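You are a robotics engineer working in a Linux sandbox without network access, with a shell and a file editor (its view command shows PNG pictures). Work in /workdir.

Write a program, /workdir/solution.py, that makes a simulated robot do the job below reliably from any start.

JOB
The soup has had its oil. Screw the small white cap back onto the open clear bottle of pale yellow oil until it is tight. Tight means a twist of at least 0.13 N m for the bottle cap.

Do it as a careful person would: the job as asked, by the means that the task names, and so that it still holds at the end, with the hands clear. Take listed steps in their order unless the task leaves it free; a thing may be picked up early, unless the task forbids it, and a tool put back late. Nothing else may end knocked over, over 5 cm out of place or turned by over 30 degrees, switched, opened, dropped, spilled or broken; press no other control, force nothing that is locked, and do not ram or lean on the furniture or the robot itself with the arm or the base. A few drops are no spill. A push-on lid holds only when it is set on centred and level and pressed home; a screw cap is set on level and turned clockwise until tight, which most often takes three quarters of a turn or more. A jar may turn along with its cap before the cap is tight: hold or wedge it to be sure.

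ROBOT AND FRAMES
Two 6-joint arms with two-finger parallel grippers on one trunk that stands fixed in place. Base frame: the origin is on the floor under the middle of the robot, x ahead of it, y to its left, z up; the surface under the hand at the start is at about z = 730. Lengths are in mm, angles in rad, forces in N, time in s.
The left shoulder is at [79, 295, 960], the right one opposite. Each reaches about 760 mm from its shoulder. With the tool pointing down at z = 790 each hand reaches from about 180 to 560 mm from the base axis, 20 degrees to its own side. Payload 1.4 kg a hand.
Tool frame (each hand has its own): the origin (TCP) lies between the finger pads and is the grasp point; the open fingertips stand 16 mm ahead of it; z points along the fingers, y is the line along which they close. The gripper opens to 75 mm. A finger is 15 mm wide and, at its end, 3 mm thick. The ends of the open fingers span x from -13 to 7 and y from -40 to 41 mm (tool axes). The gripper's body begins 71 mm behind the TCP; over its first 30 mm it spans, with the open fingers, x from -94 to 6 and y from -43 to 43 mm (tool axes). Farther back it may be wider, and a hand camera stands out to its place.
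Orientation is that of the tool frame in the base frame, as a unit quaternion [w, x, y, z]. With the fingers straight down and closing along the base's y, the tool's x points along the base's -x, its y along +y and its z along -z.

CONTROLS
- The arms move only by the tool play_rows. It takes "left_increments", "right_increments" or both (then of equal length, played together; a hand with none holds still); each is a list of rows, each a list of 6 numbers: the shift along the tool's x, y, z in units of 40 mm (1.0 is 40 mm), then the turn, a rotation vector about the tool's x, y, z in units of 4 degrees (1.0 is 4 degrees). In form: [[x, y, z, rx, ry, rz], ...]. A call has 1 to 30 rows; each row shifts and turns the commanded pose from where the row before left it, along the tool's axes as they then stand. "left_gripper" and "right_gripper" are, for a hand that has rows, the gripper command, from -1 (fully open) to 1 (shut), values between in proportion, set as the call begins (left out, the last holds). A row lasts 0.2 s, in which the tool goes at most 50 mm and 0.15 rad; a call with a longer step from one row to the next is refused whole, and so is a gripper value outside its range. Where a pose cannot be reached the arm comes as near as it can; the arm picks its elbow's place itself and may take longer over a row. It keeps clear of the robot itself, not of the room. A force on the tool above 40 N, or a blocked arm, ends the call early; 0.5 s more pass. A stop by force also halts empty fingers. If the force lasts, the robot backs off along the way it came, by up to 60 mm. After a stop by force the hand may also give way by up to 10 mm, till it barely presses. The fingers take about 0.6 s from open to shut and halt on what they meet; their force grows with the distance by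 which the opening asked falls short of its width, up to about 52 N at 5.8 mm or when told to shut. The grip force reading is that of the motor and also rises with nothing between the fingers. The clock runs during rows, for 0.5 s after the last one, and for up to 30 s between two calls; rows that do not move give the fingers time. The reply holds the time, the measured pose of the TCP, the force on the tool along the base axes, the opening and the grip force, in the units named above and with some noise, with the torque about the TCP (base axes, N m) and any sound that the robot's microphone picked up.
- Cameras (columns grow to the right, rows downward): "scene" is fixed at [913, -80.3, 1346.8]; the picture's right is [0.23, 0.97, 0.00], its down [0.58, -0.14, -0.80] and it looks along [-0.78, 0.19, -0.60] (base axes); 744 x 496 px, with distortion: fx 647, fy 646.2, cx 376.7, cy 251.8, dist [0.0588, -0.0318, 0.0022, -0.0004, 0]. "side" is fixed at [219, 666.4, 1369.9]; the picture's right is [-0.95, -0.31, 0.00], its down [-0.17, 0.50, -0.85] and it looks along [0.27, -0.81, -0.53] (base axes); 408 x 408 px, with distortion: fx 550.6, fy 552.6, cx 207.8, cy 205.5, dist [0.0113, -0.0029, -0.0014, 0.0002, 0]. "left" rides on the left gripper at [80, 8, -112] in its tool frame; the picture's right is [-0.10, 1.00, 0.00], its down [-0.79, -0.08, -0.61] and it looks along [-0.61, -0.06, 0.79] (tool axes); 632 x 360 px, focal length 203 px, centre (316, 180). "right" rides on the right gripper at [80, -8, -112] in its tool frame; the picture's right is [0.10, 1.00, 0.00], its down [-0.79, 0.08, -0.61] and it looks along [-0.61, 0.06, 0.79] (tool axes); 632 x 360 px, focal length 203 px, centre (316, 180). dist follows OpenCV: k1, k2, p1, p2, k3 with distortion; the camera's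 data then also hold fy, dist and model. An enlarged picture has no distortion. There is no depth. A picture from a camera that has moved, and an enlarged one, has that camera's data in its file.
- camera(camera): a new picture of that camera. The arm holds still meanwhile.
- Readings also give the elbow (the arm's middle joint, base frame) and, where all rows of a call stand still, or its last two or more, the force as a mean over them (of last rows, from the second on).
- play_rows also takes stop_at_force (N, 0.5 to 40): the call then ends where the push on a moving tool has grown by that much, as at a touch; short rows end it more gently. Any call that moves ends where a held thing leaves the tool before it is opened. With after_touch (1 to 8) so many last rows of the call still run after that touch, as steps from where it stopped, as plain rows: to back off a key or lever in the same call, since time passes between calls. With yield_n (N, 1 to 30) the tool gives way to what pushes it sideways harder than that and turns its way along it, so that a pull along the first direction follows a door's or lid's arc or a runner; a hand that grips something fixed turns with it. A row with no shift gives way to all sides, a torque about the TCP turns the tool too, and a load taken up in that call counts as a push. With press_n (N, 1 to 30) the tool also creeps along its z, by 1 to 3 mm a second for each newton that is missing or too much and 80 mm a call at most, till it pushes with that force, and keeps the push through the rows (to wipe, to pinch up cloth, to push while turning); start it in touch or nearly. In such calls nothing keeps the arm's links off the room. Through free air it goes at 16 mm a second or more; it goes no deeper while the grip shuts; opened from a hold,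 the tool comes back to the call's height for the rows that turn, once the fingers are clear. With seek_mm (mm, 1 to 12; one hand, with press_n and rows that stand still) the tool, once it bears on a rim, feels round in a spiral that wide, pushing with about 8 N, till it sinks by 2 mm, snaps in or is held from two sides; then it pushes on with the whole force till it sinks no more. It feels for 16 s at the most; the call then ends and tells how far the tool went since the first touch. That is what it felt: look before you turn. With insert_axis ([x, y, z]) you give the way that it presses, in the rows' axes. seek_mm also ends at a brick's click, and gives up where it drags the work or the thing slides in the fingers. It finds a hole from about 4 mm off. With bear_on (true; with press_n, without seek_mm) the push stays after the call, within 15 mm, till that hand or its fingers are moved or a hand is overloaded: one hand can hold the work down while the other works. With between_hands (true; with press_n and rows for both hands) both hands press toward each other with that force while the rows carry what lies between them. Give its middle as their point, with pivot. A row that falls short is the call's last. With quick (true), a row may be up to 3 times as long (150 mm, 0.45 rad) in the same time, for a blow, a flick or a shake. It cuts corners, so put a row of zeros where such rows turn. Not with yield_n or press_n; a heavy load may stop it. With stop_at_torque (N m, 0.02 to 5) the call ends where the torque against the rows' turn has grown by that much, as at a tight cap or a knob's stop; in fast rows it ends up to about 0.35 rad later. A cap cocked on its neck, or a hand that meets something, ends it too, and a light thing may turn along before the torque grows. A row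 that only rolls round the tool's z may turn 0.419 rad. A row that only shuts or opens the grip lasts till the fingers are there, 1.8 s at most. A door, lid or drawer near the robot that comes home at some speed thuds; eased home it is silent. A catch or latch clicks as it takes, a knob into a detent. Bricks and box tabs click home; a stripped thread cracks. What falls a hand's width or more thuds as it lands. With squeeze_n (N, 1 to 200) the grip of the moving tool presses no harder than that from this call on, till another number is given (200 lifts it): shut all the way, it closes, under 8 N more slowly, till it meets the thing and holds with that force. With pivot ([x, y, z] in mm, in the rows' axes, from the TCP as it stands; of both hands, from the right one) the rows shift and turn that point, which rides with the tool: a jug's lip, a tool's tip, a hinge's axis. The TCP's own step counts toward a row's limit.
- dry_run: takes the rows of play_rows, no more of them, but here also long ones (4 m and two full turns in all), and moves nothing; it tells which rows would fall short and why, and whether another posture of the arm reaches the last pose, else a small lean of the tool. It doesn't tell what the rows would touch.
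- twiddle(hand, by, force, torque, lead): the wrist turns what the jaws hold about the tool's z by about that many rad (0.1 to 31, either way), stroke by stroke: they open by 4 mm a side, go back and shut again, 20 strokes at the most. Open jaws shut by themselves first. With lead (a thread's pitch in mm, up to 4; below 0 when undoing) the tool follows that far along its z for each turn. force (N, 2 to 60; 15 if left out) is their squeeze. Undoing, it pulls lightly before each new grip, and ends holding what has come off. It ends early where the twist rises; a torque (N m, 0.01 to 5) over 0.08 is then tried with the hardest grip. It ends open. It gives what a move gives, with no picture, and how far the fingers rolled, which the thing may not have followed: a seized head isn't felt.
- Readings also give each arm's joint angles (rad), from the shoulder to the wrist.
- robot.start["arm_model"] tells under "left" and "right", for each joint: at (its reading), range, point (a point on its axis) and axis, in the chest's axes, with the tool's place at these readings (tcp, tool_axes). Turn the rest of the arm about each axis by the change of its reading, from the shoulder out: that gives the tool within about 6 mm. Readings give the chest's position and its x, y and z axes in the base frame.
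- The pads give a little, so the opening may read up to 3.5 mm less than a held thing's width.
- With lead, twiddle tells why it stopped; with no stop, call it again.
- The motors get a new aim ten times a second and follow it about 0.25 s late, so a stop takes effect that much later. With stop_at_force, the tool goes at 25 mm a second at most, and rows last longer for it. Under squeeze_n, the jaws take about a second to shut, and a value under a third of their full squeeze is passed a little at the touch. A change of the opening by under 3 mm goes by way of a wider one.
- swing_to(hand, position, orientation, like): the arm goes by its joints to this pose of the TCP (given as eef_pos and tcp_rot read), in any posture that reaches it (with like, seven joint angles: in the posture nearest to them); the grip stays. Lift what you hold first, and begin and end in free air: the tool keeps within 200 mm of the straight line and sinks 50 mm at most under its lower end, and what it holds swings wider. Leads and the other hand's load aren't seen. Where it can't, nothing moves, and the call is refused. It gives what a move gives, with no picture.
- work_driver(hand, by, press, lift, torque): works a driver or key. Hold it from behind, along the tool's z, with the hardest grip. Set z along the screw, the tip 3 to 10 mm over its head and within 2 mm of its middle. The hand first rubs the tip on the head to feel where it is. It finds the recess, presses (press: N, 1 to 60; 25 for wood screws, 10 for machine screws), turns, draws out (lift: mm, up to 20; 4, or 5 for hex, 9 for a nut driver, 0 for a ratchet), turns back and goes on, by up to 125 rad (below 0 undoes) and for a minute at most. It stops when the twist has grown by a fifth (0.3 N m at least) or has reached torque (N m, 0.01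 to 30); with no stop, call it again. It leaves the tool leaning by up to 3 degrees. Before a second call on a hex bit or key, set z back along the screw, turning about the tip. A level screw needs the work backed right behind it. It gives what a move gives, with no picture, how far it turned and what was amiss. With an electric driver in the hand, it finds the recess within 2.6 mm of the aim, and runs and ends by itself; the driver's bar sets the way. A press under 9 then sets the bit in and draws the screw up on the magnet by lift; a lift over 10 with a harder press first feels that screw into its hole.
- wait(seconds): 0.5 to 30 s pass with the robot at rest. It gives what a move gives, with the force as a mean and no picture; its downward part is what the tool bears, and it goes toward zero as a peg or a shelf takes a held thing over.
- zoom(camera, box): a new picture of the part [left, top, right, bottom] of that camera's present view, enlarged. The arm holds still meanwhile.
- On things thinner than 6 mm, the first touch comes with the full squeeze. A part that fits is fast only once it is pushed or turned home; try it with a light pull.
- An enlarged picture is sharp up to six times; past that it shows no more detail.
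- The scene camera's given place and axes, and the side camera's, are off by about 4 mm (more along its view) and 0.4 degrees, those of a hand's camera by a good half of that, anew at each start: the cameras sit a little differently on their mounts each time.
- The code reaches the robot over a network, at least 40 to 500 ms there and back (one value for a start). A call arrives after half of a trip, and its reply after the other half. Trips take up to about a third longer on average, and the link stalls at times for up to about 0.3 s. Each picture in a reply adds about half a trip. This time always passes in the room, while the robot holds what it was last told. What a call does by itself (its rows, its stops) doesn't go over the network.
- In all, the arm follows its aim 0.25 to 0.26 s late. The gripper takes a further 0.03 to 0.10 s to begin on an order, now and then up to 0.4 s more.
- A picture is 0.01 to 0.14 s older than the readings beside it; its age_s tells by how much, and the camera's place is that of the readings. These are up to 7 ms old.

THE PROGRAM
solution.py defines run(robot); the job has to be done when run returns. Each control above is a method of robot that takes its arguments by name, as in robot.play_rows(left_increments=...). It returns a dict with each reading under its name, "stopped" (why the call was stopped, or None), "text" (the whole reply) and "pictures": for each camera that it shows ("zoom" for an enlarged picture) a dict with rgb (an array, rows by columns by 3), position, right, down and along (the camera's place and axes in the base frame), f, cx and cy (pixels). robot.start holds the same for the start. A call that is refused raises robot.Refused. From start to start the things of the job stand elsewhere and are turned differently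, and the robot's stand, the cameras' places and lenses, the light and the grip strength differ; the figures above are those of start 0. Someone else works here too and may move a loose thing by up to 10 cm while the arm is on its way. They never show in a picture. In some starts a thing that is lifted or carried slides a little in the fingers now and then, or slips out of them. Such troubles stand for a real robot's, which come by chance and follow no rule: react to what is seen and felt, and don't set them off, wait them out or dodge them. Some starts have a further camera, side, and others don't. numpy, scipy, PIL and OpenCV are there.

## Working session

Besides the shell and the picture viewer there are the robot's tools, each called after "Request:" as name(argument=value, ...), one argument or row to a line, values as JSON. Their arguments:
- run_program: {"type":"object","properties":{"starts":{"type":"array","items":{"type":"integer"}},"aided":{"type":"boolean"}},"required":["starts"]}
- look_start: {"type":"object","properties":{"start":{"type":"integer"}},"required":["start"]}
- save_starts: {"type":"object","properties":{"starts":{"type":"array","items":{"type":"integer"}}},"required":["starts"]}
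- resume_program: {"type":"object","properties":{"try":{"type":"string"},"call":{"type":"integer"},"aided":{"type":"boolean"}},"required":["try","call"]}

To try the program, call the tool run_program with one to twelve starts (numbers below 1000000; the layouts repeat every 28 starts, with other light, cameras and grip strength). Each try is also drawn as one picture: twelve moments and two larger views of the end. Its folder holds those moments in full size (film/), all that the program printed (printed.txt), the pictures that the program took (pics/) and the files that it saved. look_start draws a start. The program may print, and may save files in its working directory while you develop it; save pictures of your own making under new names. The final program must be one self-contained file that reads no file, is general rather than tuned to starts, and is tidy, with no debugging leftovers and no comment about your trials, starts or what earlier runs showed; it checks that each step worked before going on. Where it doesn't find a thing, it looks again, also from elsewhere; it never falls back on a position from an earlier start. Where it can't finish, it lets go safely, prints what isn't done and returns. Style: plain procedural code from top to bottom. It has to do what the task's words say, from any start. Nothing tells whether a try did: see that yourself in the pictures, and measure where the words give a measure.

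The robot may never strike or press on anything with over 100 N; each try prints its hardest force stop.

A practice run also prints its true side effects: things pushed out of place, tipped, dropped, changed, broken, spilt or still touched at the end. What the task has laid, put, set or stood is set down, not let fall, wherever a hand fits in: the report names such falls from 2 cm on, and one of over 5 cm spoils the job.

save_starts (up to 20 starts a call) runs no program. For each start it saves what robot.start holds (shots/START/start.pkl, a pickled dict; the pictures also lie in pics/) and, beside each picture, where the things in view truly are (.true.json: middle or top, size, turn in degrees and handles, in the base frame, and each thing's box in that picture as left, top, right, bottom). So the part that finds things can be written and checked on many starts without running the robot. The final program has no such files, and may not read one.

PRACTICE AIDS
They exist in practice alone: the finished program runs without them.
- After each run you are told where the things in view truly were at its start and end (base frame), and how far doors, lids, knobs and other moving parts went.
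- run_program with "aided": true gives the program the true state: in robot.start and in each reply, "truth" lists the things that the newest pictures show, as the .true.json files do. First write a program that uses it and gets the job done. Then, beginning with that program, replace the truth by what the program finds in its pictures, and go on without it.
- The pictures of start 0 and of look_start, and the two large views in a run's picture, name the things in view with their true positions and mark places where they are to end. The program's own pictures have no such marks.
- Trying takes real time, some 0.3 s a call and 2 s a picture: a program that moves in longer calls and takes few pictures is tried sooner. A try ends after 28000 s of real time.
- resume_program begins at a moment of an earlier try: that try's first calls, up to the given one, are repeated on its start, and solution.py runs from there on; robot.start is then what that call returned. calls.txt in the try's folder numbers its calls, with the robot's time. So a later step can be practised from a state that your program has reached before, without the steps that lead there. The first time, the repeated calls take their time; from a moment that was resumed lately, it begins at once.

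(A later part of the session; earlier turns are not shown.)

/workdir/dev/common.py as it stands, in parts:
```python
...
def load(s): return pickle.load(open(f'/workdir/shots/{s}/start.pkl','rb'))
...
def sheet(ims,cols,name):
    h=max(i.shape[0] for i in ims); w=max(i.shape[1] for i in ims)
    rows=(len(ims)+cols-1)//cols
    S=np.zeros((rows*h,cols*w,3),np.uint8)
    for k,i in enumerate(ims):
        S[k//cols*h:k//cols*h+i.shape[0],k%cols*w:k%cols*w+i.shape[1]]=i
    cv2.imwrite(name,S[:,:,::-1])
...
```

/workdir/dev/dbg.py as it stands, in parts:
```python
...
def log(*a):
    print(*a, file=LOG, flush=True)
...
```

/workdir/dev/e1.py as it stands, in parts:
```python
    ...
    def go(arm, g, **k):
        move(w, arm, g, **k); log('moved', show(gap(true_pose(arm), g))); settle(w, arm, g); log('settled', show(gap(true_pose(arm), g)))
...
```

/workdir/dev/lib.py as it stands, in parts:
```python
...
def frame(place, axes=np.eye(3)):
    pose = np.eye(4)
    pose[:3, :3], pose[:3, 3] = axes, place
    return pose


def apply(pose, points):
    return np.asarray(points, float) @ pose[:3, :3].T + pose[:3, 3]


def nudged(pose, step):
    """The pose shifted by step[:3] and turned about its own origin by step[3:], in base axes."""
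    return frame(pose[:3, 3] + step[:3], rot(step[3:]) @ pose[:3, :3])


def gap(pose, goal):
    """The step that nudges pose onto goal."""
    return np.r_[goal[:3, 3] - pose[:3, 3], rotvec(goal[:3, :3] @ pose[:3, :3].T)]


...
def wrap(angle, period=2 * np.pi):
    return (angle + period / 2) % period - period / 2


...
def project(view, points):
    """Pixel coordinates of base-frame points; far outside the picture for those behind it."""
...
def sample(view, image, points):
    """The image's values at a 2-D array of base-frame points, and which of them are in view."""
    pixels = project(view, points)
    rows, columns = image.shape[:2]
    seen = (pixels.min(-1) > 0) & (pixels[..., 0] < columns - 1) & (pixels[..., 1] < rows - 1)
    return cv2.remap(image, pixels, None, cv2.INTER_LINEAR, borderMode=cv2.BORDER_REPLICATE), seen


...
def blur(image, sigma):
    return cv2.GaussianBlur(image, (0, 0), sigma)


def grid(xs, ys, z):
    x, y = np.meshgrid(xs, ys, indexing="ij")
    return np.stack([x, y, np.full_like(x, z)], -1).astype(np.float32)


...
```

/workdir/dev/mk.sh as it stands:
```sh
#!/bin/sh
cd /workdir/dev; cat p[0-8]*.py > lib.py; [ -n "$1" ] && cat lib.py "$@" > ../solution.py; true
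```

View /workdir/v/a.png

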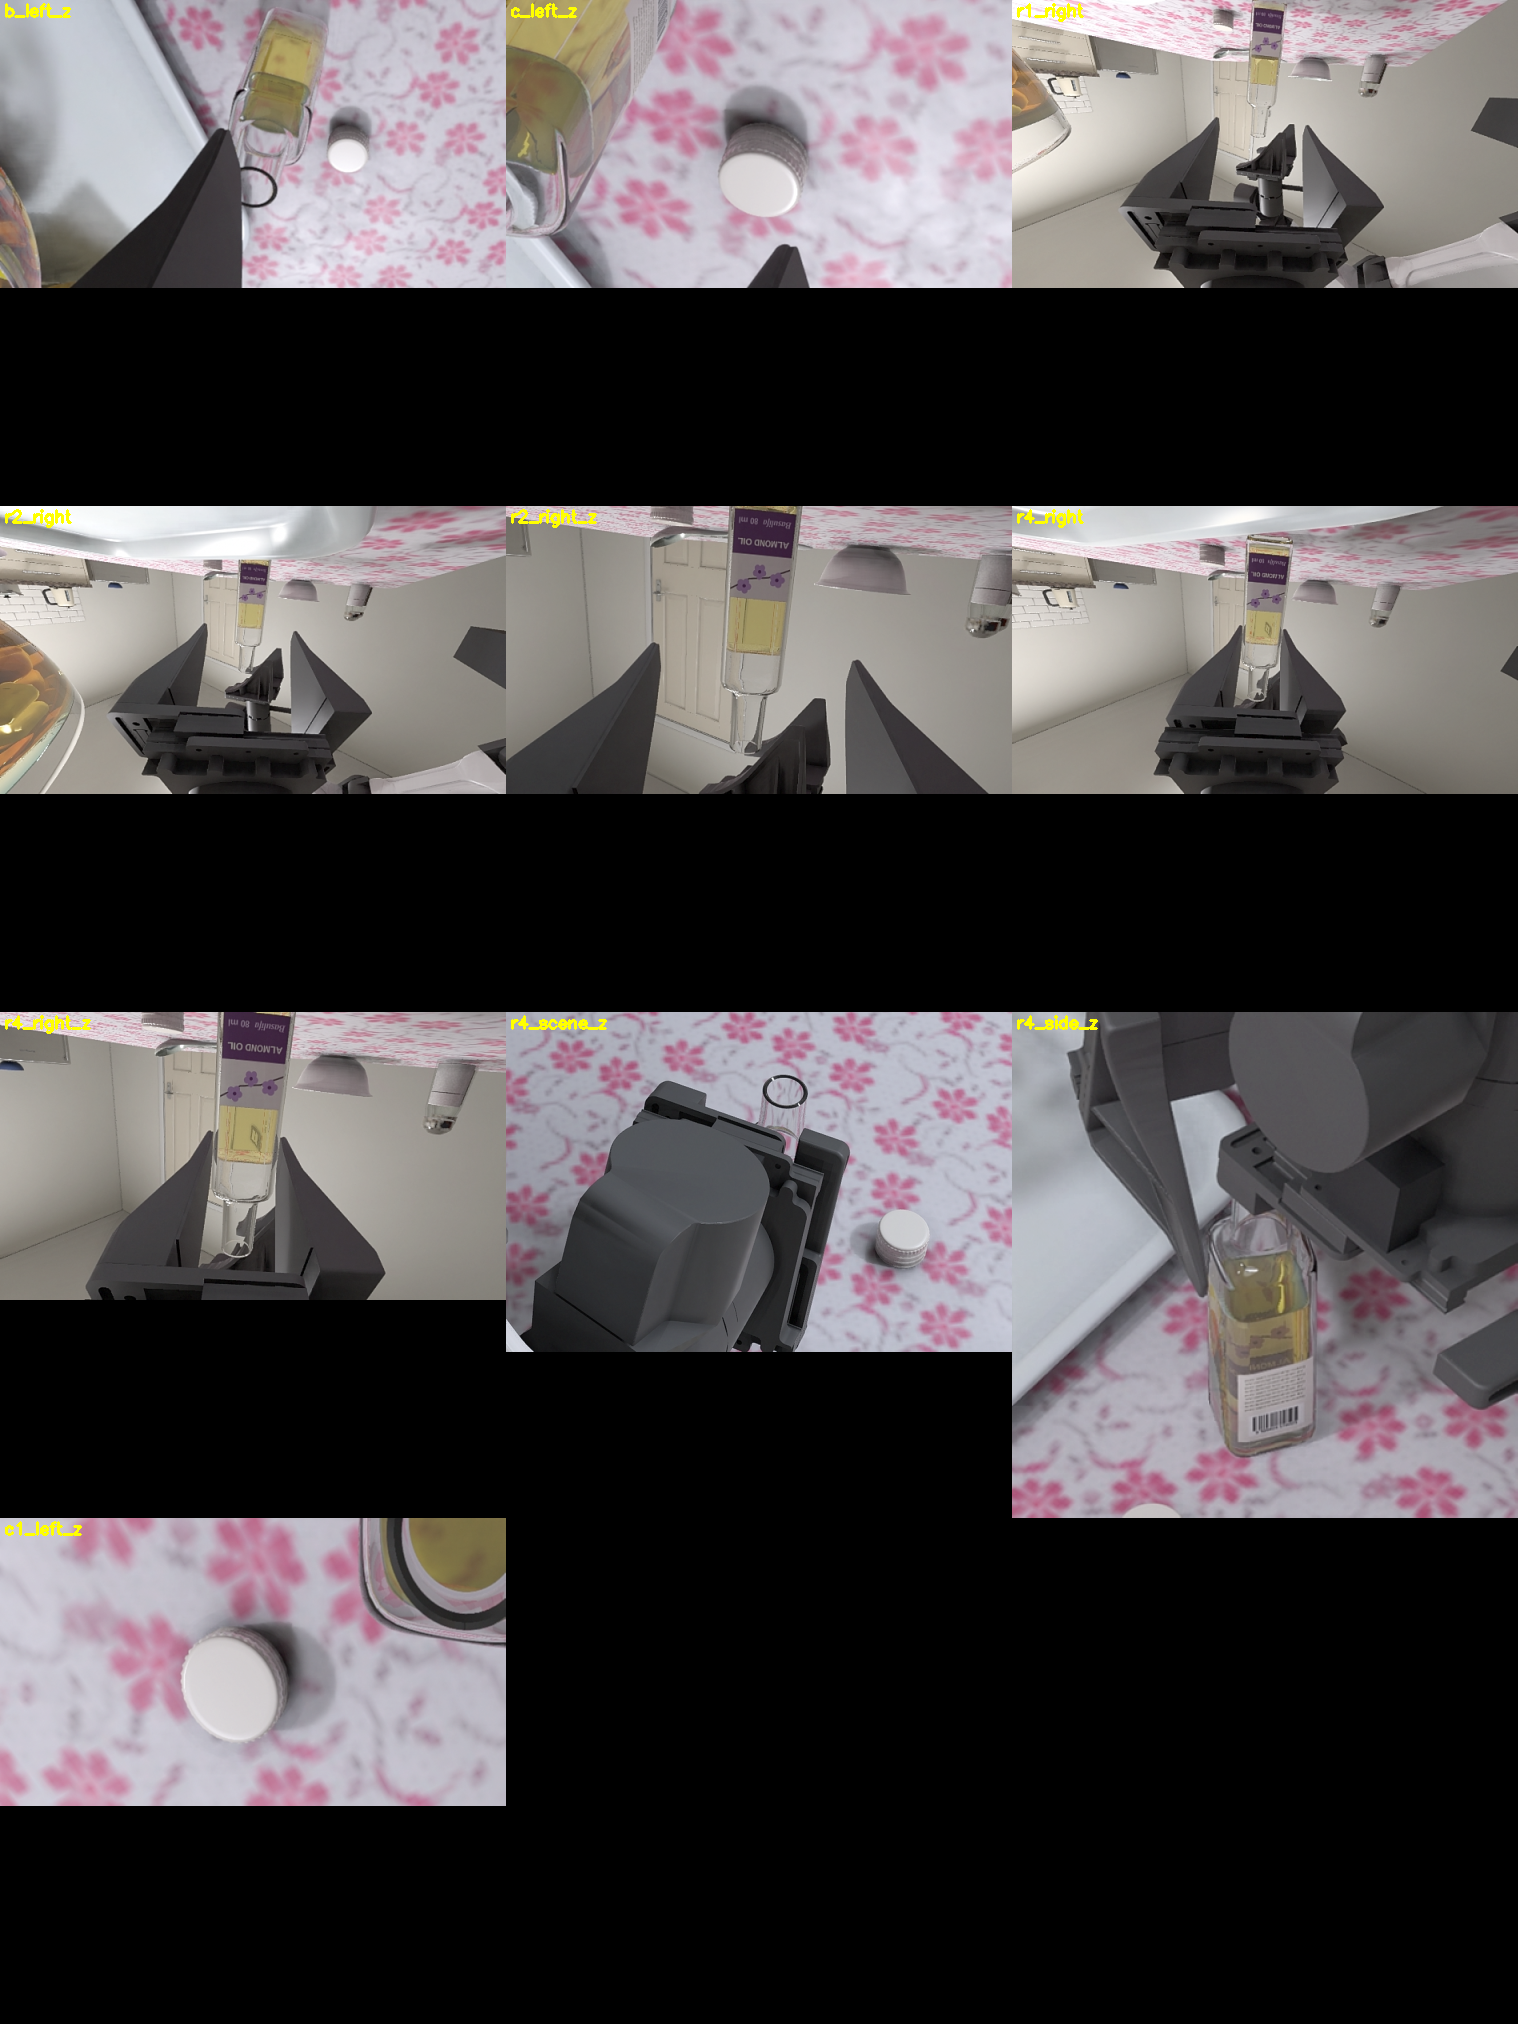

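```bash
cd /workdir/dev; cat > p5_see.py <<'E'
# ---------------------------------------------------------------- measuring the cap and the mouth

CAP_RADIUS, CAP_HEIGHT = 13.0, 16.0
CAP_TOP_RADIUS = 12.2
MOUTH_RADIUS = 9.4
BOTTLE_HEIGHT = 144.0


def circle(pose, radii, count=72):
    """Points round the pose's z axis: one row for each direction, one column for each radius."""
    angles = np.arange(count) * 2 * np.pi / count
    directions = np.c_[np.cos(angles), np.sin(angles), np.zeros(count)]
    return apply(pose, directions[:, None] * np.reshape(radii, (1, -1, 1)))


def dark_line(profiles):
    """How much darker each place of the radial profiles (0.1 mm apart) is than both its sides."""
    light = cv2.blur(np.log(profiles.mean(2) + 15), (7, 1))
    return np.minimum(np.roll(light, 13, 1), np.roll(light, -13, 1)) * 0.5 \
        + 0.25 * (np.roll(light, 13, 1) + np.roll(light, -13, 1)) - light


def end_of_white(profiles):
    """How sharply the even colour at the start of the radial profiles ends at each place."""
    colour = cv2.blur(np.log(profiles + 15), (3, 1))
    change = np.linalg.norm(colour - np.median(colour[:, :6], axis=(0, 1)), axis=2)
    before = np.maximum.accumulate(np.roll(change, 4, 1) * (np.arange(change.shape[1]) >= 4), 1)
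    return (np.roll(change, -4, 1) - before) / (1 + (before / 0.08) ** 2) / (0.3 + np.roll(change, -4, 1))


def fit_circle(view, pose, radius, response, least, freedom):
    """Fits a circle of known radius to a picture, beginning at pose.

    freedom is how far each of the six nudges may go.  Returns the pose and the share of the
    circle that the picture bears out."""
    first, offsets = pose, np.arange(-45, 46) * 0.1
    image, share = blur(view["rgb"].astype(np.float32), 0.7), 0.0
    for window in (3.0, 2.0, 1.2, 0.8):
        points = circle(pose, radius + offsets)
        profiles, seen = sample(view, image, points)
        score = blur_along(response(profiles)) * (np.abs(offsets) <= window)
        best, good = score.argmax(1), (score.max(1) > least) & seen.all(1)
        if good.sum() < 12:
            return first, 0.0
        found = project(view, points[np.arange(len(best)), best])[good]
        outward = (project(view, points[:, -1]) - project(view, points[:, 0]))[good] / 9
        along = np.gradient(project(view, points[:, 45]), axis=0)[good]
        normal = np.c_[along[:, 1], -along[:, 0]]
        normal /= (normal * outward).sum(1, keepdims=True)

        def misses(trial):
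            return ((found - project(view, circle(trial, [radius])[good, 0])) * normal).sum(1)

        for _ in range(5):
            miss = misses(pose)
            slope = np.array([(miss - misses(nudged(pose, step))) / step.sum()
                              for step in np.diag([0.2] * 3 + [0.01] * 3)]).T
            weight = 5 / np.sqrt(1 + (miss / (0.2 * window)) ** 2) ** 2
            rows = np.vstack([slope * weight[:, None], np.diag(1 / np.array(freedom))])
            pose = nudged(pose, np.linalg.lstsq(rows, np.r_[miss * weight, gap(pose, first) / freedom], rcond=None)[0])
        share = (np.abs(misses(pose)) < 0.35).sum() / len(best)
    return pose, share


def blur_along(score):
    return cv2.blur(score.astype(np.float32), (3, 1))


def ring_search(view, centre, reach, radius, measure):
    """The level place within reach of centre where measure, given the picture laid level, is best."""
    offsets = np.arange(-reach - radius - 4, reach + radius + 4, 0.4)
    points = grid(centre[0] + offsets, centre[1] + offsets, centre[2])
    flat, seen = sample(view, view["rgb"].astype(np.float32), points)
    score = measure(np.log(flat + 15)) * seen * (np.linalg.norm(points - centre, axis=2) < reach)
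    return points[np.unravel_index(score.argmax(), score.shape)].astype(float), score.max()


def band(inner, outer, cell=0.4, angle=0.0, width=np.pi):
    """A kernel that takes the mean over a ring, or over a sector of it."""
    x, y = np.mgrid[-int(outer / cell):int(outer / cell) + 1, -int(outer / cell):int(outer / cell) + 1] * cell
    inside = (np.hypot(x, y) >= inner) & (np.hypot(x, y) <= outer) & (np.abs(wrap(np.arctan2(y, x) - angle)) <= width)
    return (inside / inside.sum()).astype(np.float32)


def mouth_measure(flat):
    light, score = flat.mean(2), 0
    for angle in np.arange(8) * np.pi / 4:
        inner, ring, outer = (cv2.filter2D(light, -1, band(MOUTH_RADIUS + a, MOUTH_RADIUS + b, 0.4, angle, np.pi / 8))
                              for a, b in ((-2.6, -1.2), (-0.6, 0.6), (1.2, 2.6)))
        score = score + np.clip(np.minimum(inner, outer) - ring, -0.1, 0.4) / 8
    return score


def cap_measure(flat, cell=0.4):
    """High where an even, pale disc of the cap's size stands out all round."""
    disc = band(0, CAP_TOP_RADIUS - 2, cell)
    mean = cv2.filter2D(flat, -1, disc)
    rough = np.sqrt(np.maximum(cv2.filter2D(flat ** 2, -1, disc) - mean ** 2, 0).mean(2))
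    score = 0
    for angle in np.arange(8) * np.pi / 4:
        outer = cv2.filter2D(flat, -1, band(CAP_TOP_RADIUS + 0.8, CAP_TOP_RADIUS + 4, cell, angle, np.pi / 8))
        score = score + np.clip((mean - outer)[..., :2].mean(2), -0.1, 0.25) / 8
    return score - 2 * rough - np.maximum(np.ptp(mean, axis=2) - 0.2, 0)


def measure_mouth(view, guess, reach, height_freedom):
    centre, _ = ring_search(view, guess, reach, MOUTH_RADIUS, mouth_measure)
    pose, share = fit_circle(view, frame(centre), MOUTH_RADIUS, dark_line, 0.15, [9, 9, height_freedom, .02, .02, .01])
    return pose[:3, 3], share


def measure_cap(view, guess, reach, height_freedom):
    centre, _ = ring_search(view, guess, reach, CAP_TOP_RADIUS, cap_measure)
    pose, share = fit_circle(view, frame(centre), CAP_TOP_RADIUS, end_of_white, 0.08,
                             [9, 9, height_freedom, .02, .02, .01])
    return pose[:3, 3], share


E
./mk.sh; cat > t4.py <<'E'
from lib import *
from common import sheet
import pickle,glob,time
np.set_printoptions(precision=2,suppress=True,linewidth=200)
V=dict(pickle.load(open('../runs/007_start17/views.pkl','rb')))
ims=[]
def draw(v,c,r):
    i=v['rgb'].copy(); p=project(v,circle(frame(c),[r])[:,0])
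    for q in p: cv2.circle(i,(int(round(q[0])),int(round(q[1]))),0,(0,255,0),-1)
    m=p.mean(0).astype(int); h=int(np.ptp(p[:,0])*.8); ims.append(cv2.resize(cv2.getRectSubPix(i,(2*h,2*h),(float(m[0]),float(m[1]))),(300,300),interpolation=cv2.INTER_NEAREST))
for k in ('b_left_z','c_left_z','c1_left_z','r4_scene_z'):
    for f in (0.01,20):
        t=time.time(); c,s=measure_cap(V[k],np.array([545,135,746.]),15,f); print(k,f,c,s,time.time()-t)
    draw(V[k],c,CAP_TOP_RADIUS)
for k in ('b_left_z','r4_scene_z','r2_scene_z','c1_left','c_left'):
    for f in (0.01,20):
        c,s=measure_mouth(V[k],np.array([460,135,874.]),15,f); print(k,f,c,s)
    draw(V[k],c,MOUTH_RADIUS)
sheet(ims,5,'../v/a.png')
E
python3 t4.py
```

```text
b_left_z 0.01 [544.03 138.53 746.  ] 0.2916666666666667 0.19859528541564941
b_left_z 20 [568.04 130.43 707.87] 0.6666666666666666 0.19083786010742188
c_left_z 0.01 [543.81 140.44 746.  ] 0.6944444444444444 0.1893315315246582
c_left_z 20 [546.39 138.03 741.81] 0.6944444444444444 0.18831920623779297
c1_left_z 0.01 [545.99 140.82 746.  ] 0.7083333333333334 0.1892225742340088
c1_left_z 20 [546.08 140.82 745.65] 0.7083333333333334 0.2141270637512207
r4_scene_z 0.01 [547.7  141.21 746.  ] 0.7777777777777778 0.19843745231628418
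r4_scene_z 20 [546.85 139.37 748.62] 0.7916666666666666 0.18486356735229492
b_left_z 0.01 [469.28 131.63 874.  ] 0.6527777777777778
b_left_z 20 [473.17 129.14 867.98] 0.6666666666666666
r4_scene_z 0.01 [472.35 132.47 874.  ] 0.9444444444444444
r4_scene_z 20 [476.61 145.52 858.39] 0.9722222222222222
r2_scene_z 0.01 [473.21 132.   874.  ] 0.8333333333333334
r2_scene_z 20 [477.7  145.7  857.59] 0.9861111111111112
c1_left 0.01 [470.79 132.68 874.  ] 0.6666666666666666
c1_left 20 [470.86 132.55 870.62] 0.9861111111111112
c_left 0.01 [469.8  132.29 874.  ] 0.2638888888888889
c_left 20 [472.59 126.86 869.39] 0.375
```

View /workdir/v/a.png

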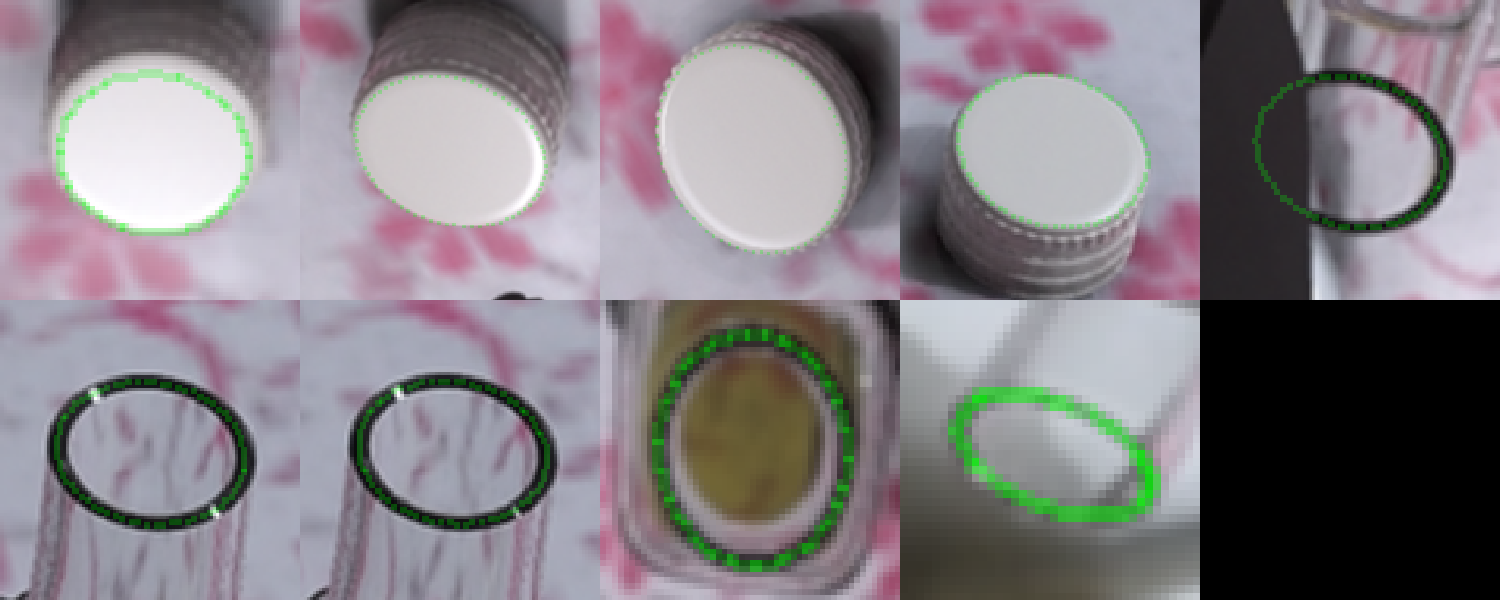

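```bash
cd /workdir/dev; ls -la; cat mk.sh dbg.py p0_head.py p1_cam.py p2_arm.py
```

```text
total 116
drwxr-xr-x 2 agent agent  4096 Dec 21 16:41 .
drwxr-xr-x 8 agent agent  4096 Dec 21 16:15 ..
-rw-r--r-- 1 agent agent  1426 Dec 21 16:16 common.py
-rw-r--r-- 1 agent agent  1546 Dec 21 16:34 dbg.py
-rw-r--r-- 1 agent agent  1650 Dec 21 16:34 e1.py
-rw-r--r-- 1 agent agent  1304 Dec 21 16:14 kin.py
-rw-r--r-- 1 agent agent 24846 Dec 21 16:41 lib.py
-rwxr-xr-x 1 agent agent   106 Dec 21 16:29 mk.sh
-rw-r--r-- 1 agent agent  1530 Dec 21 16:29 p0_head.py
-rw-r--r-- 1 agent agent  1849 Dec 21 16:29 p1_cam.py
-rw-r--r-- 1 agent agent  3291 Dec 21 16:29 p2_arm.py
-rw-r--r-- 1 agent agent  9280 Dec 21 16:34 p3_survey.py
-rw-r--r-- 1 agent agent  3096 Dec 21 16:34 p4_move.py
-rw-r--r-- 1 agent agent  5800 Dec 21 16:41 p5_see.py
-rw-r--r-- 1 agent agent  2728 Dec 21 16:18 reg.py
-rw-r--r-- 1 agent agent   544 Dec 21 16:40 sv.py
-rw-r--r-- 1 agent agent   988 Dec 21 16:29 t1.py
-rw-r--r-- 1 agent agent  1471 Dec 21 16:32 t2.py
-rw-r--r-- 1 agent agent   826 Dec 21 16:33 t3.py
-rw-r--r-- 1 agent agent   983 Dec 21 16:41 t4.py
#!/bin/sh
cd /workdir/dev; cat p[0-8]*.py > lib.py; [ -n "$1" ] && cat lib.py "$@" > ../solution.py; true


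import pickle, traceback, time
np.set_printoptions(precision=2, suppress=True, linewidth=200)
LOG = open('log.txt', 'w')
SAVED = []
def log(*a):
    print(*a, file=LOG, flush=True)
def show(s): return np.r_[s[:3], s[3:] / DEG]
def keep(tag, view):
    SAVED.append((tag, {k: v for k, v in view.items() if k not in ('arm', 'print', 'slope')}))
class Spy:
    def __init__(self, robot):
        self.robot, self.start, self.Refused, self.n = robot, robot.start, robot.Refused, 0
    def __getattr__(self, name):
        def call(**k):
            r = getattr(self.robot, name)(**k); self.n += 1
            if name in ('camera', 'zoom'): return r
            h = k.get('hand') or ('left' if 'left_increments' in k else 'right')
            extra = [l for l in r['text'].split('\n') if not l.startswith(('left_', 'right_', 'chest', 't:')) and 'joints allow' not in l]
            opts = {a: (len(b) if 'incr' in a else b) for a, b in k.items() if a not in ('position', 'orientation', 'like')}
            if name == 'dry_run': log(f'  #{self.n} dry', extra); return r
            log(f'  #{self.n} t={r["t"]} {name[:5]}', str(opts).replace('_increments', '').replace("'", ''), r[h + '_eef_pos'], 'F', r[h + '_force'], r[h + '_moment'], 'w', r[h + '_grip_width'], r[h + '_grip_force'], r['stopped'] or '', *extra)
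            return r
        return call
def run(robot):
    try:
        job(Spy(robot))
    except Exception:
        log(traceback.format_exc()); print(traceback.format_exc()[-300:])
    pickle.dump(SAVED, open('views.pkl', 'wb'))
"""Screw the small white cap onto the open oil bottle.

Lengths are in mm and angles in rad.  A pose is a 4x4 matrix in the base frame.
"""
import cv2
import numpy as np
from scipy.spatial.transform import Rotation

TABLE = 730.0
UP = np.array([0.0, 0.0, 1.0])
DEG = np.pi / 180


class Trouble(Exception):
    """A step did not work; the text says what is not done."""


# ---------------------------------------------------------------- geometry

def rot(vector):
    return Rotation.from_rotvec(vector).as_matrix()


def rotvec(matrix):
    return Rotation.from_matrix(matrix).as_rotvec()


def frame(place, axes=np.eye(3)):
    pose = np.eye(4)
    pose[:3, :3], pose[:3, 3] = axes, place
    return pose


def apply(pose, points):
    return np.asarray(points, float) @ pose[:3, :3].T + pose[:3, 3]


def nudged(pose, step):
    """The pose shifted by step[:3] and turned about its own origin by step[3:], in base axes."""
    return frame(pose[:3, 3] + step[:3], rot(step[3:]) @ pose[:3, :3])


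def gap(pose, goal):
    """The step that nudges pose onto goal."""
    return np.r_[goal[:3, 3] - pose[:3, 3], rotvec(goal[:3, :3] @ pose[:3, :3].T)]


def tool_axes(heading, tilt):
    """Fingers down, then raised by tilt toward heading; they close along a level line."""
    return rot(UP * heading) @ rot([0, -tilt, 0]) @ np.diag([-1.0, 1.0, -1.0])


def level(heading):
    return np.array([np.cos(heading), np.sin(heading), 0.0])


def wrap(angle, period=2 * np.pi):
    return (angle + period / 2) % period - period / 2


# ---------------------------------------------------------------- cameras

def given_pose(picture):
    axes = np.c_[picture["right"], picture["down"], picture["along"]]
    return frame(picture["position"], Rotation.from_matrix(axes).as_matrix())


def project(view, points):
    """Pixel coordinates of base-frame points; far outside the picture for those behind it."""
    d = (np.asarray(points) - view["pose"][:3, 3]) @ view["pose"][:3, :3]
    depth = np.maximum(d[..., 2], 1e-3)
    x, y = d[..., 0] / depth, d[..., 1] / depth
    if view.get("dist") is not None:
        k1, k2, p1, p2, k3 = view["dist"]
        r2 = np.minimum(x * x + y * y, 1.0)
        scale = 1 + r2 * (k1 + r2 * (k2 + r2 * k3))
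        x, y = (x * scale + 2 * p1 * x * y + p2 * (r2 + 2 * x * x),
                y * scale + 2 * p2 * x * y + p1 * (r2 + 2 * y * y))
    pixels = np.stack([view["f"] * x + view["cx"], view.get("fy", view["f"]) * y + view["cy"]], -1) - 0.5
    pixels[d[..., 2] < 1] = -1e4
    return np.clip(pixels, -1e4, 1e4).astype(np.float32)


def sample(view, image, points):
    """The image's values at a 2-D array of base-frame points, and which of them are in view."""
    pixels = project(view, points)
    rows, columns = image.shape[:2]
    seen = (pixels.min(-1) > 0) & (pixels[..., 0] < columns - 1) & (pixels[..., 1] < rows - 1)
    return cv2.remap(image, pixels, None, cv2.INTER_LINEAR, borderMode=cv2.BORDER_REPLICATE), seen


def on_table(pose, rays):
    """Where rays, given in a camera's axes, meet the table."""
    rays = rays @ pose[:3, :3].T
    return pose[:3, 3] + rays * (TABLE - pose[2, 3]) / rays[:, 2:]


def blur(image, sigma):
    return cv2.GaussianBlur(image, (0, 0), sigma)


def grid(xs, ys, z):
    x, y = np.meshgrid(xs, ys, indexing="ij")
    return np.stack([x, y, np.full_like(x, z)], -1).astype(np.float32)


# ---------------------------------------------------------------- arms

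JOINTS = [0, 1, 3, 4, 5, 6]
# Expected size of an arm's reading errors: six joint offsets, the tool's shift and turn on
# the wrist, and the shift of the whole arm.
ERROR_SIZE = np.r_[[0.5 * DEG] * 3, [1.5 * DEG] * 3, [8.0] * 3, [2.5 * DEG] * 3, [4.0] * 3]


def make_arm(start, hand):
    model, chest = start["arm_model"][hand], np.array(start["chest position"])
    axes = np.array(model["axis"])[JOINTS]
    arm = {"hand": hand, "at": np.array(model["at"])[JOINTS], "range": np.array(model["range"])[JOINTS],
           "points": np.array(model["point"])[JOINTS] + chest,
           "axes": axes / np.linalg.norm(axes, axis=1, keepdims=True),
           "tool": frame(np.array(model["tcp"]) + chest,
                         Rotation.from_matrix(np.array(model["tool_axes"]).T).as_matrix()),
           "error": np.zeros(len(ERROR_SIZE)), "rest": np.zeros(6)}
    note_reading(arm, start)
    arm["aim"] = arm["read"]
    arm["camera"] = np.linalg.inv(arm["read"]) @ given_pose(start["pictures"][hand])
    return arm


def note_reading(arm, reply):
    hand = arm["hand"]
    axes = Rotation.from_quat(np.roll(reply[hand + "_tcp_rot"], -1)).as_matrix()
    arm["read"] = frame(reply[hand + "_eef_pos"], axes)
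    arm["q"] = np.array(reply[hand + "_joint angles"])[JOINTS]
    arm["width"] = reply[hand + "_grip_width"]


def forward(arm, q):
    """The tool's pose at these joint angles, and its 6x6 Jacobian."""
    chain, points, axes = np.eye(4), [], []
    for point, axis, turn in zip(arm["points"], arm["axes"], rot(arm["axes"] * (q - arm["at"])[:, None])):
        points.append(apply(chain, point))
        axes.append(chain[:3, :3] @ axis)
        chain = chain @ frame(point - turn @ point, turn)
    pose = chain @ arm["tool"]
    return pose, np.c_[np.cross(axes, pose[:3, 3] - np.array(points)), axes].T


def inverse(arm, goal, q):
    """Joint angles near q for a pose as the motors read it, and how far they fall short."""
    weight = np.r_[1, 1, 1, 200, 200, 200]
    for _ in range(40):
        pose, jacobian = forward(arm, q)
        miss, jacobian = gap(pose, goal) * weight, jacobian * weight[:, None]
        if np.linalg.norm(miss) < 0.02:
            break
        step = np.linalg.solve(jacobian.T @ jacobian + 50 * np.eye(6), jacobian.T @ miss)
        q = np.clip(q + step / max(1, np.abs(step).max() / 0.4), *arm["range"].T)
    return q, np.linalg.norm(miss)


def modelled(arm, q, read, error):
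    """The tool's true pose, by the error model, where the motors read q and read."""
    pose = nudged(read, gap(forward(arm, q)[0], forward(arm, q + error[:6])[0]))
    return frame(error[12:]) @ pose @ frame(error[6:9], rot(error[9:12]))


def true_pose(arm):
    """The model's pose, plus what the hand's last picture showed beyond the model."""
    return nudged(modelled(arm, arm["q"], arm["read"], arm["error"]), arm["rest"])


def joints_for(arm, goal, q):
    """The joint readings near q at which the tool is truly at goal, and how far they fall short."""
    error = arm["error"]
    bare = frame(-error[12:]) @ nudged(goal, -arm["rest"]) @ np.linalg.inv(frame(error[6:9], rot(error[9:12])))
    q, short = inverse(arm, bare, q + error[:6])
    return q - error[:6], short
```

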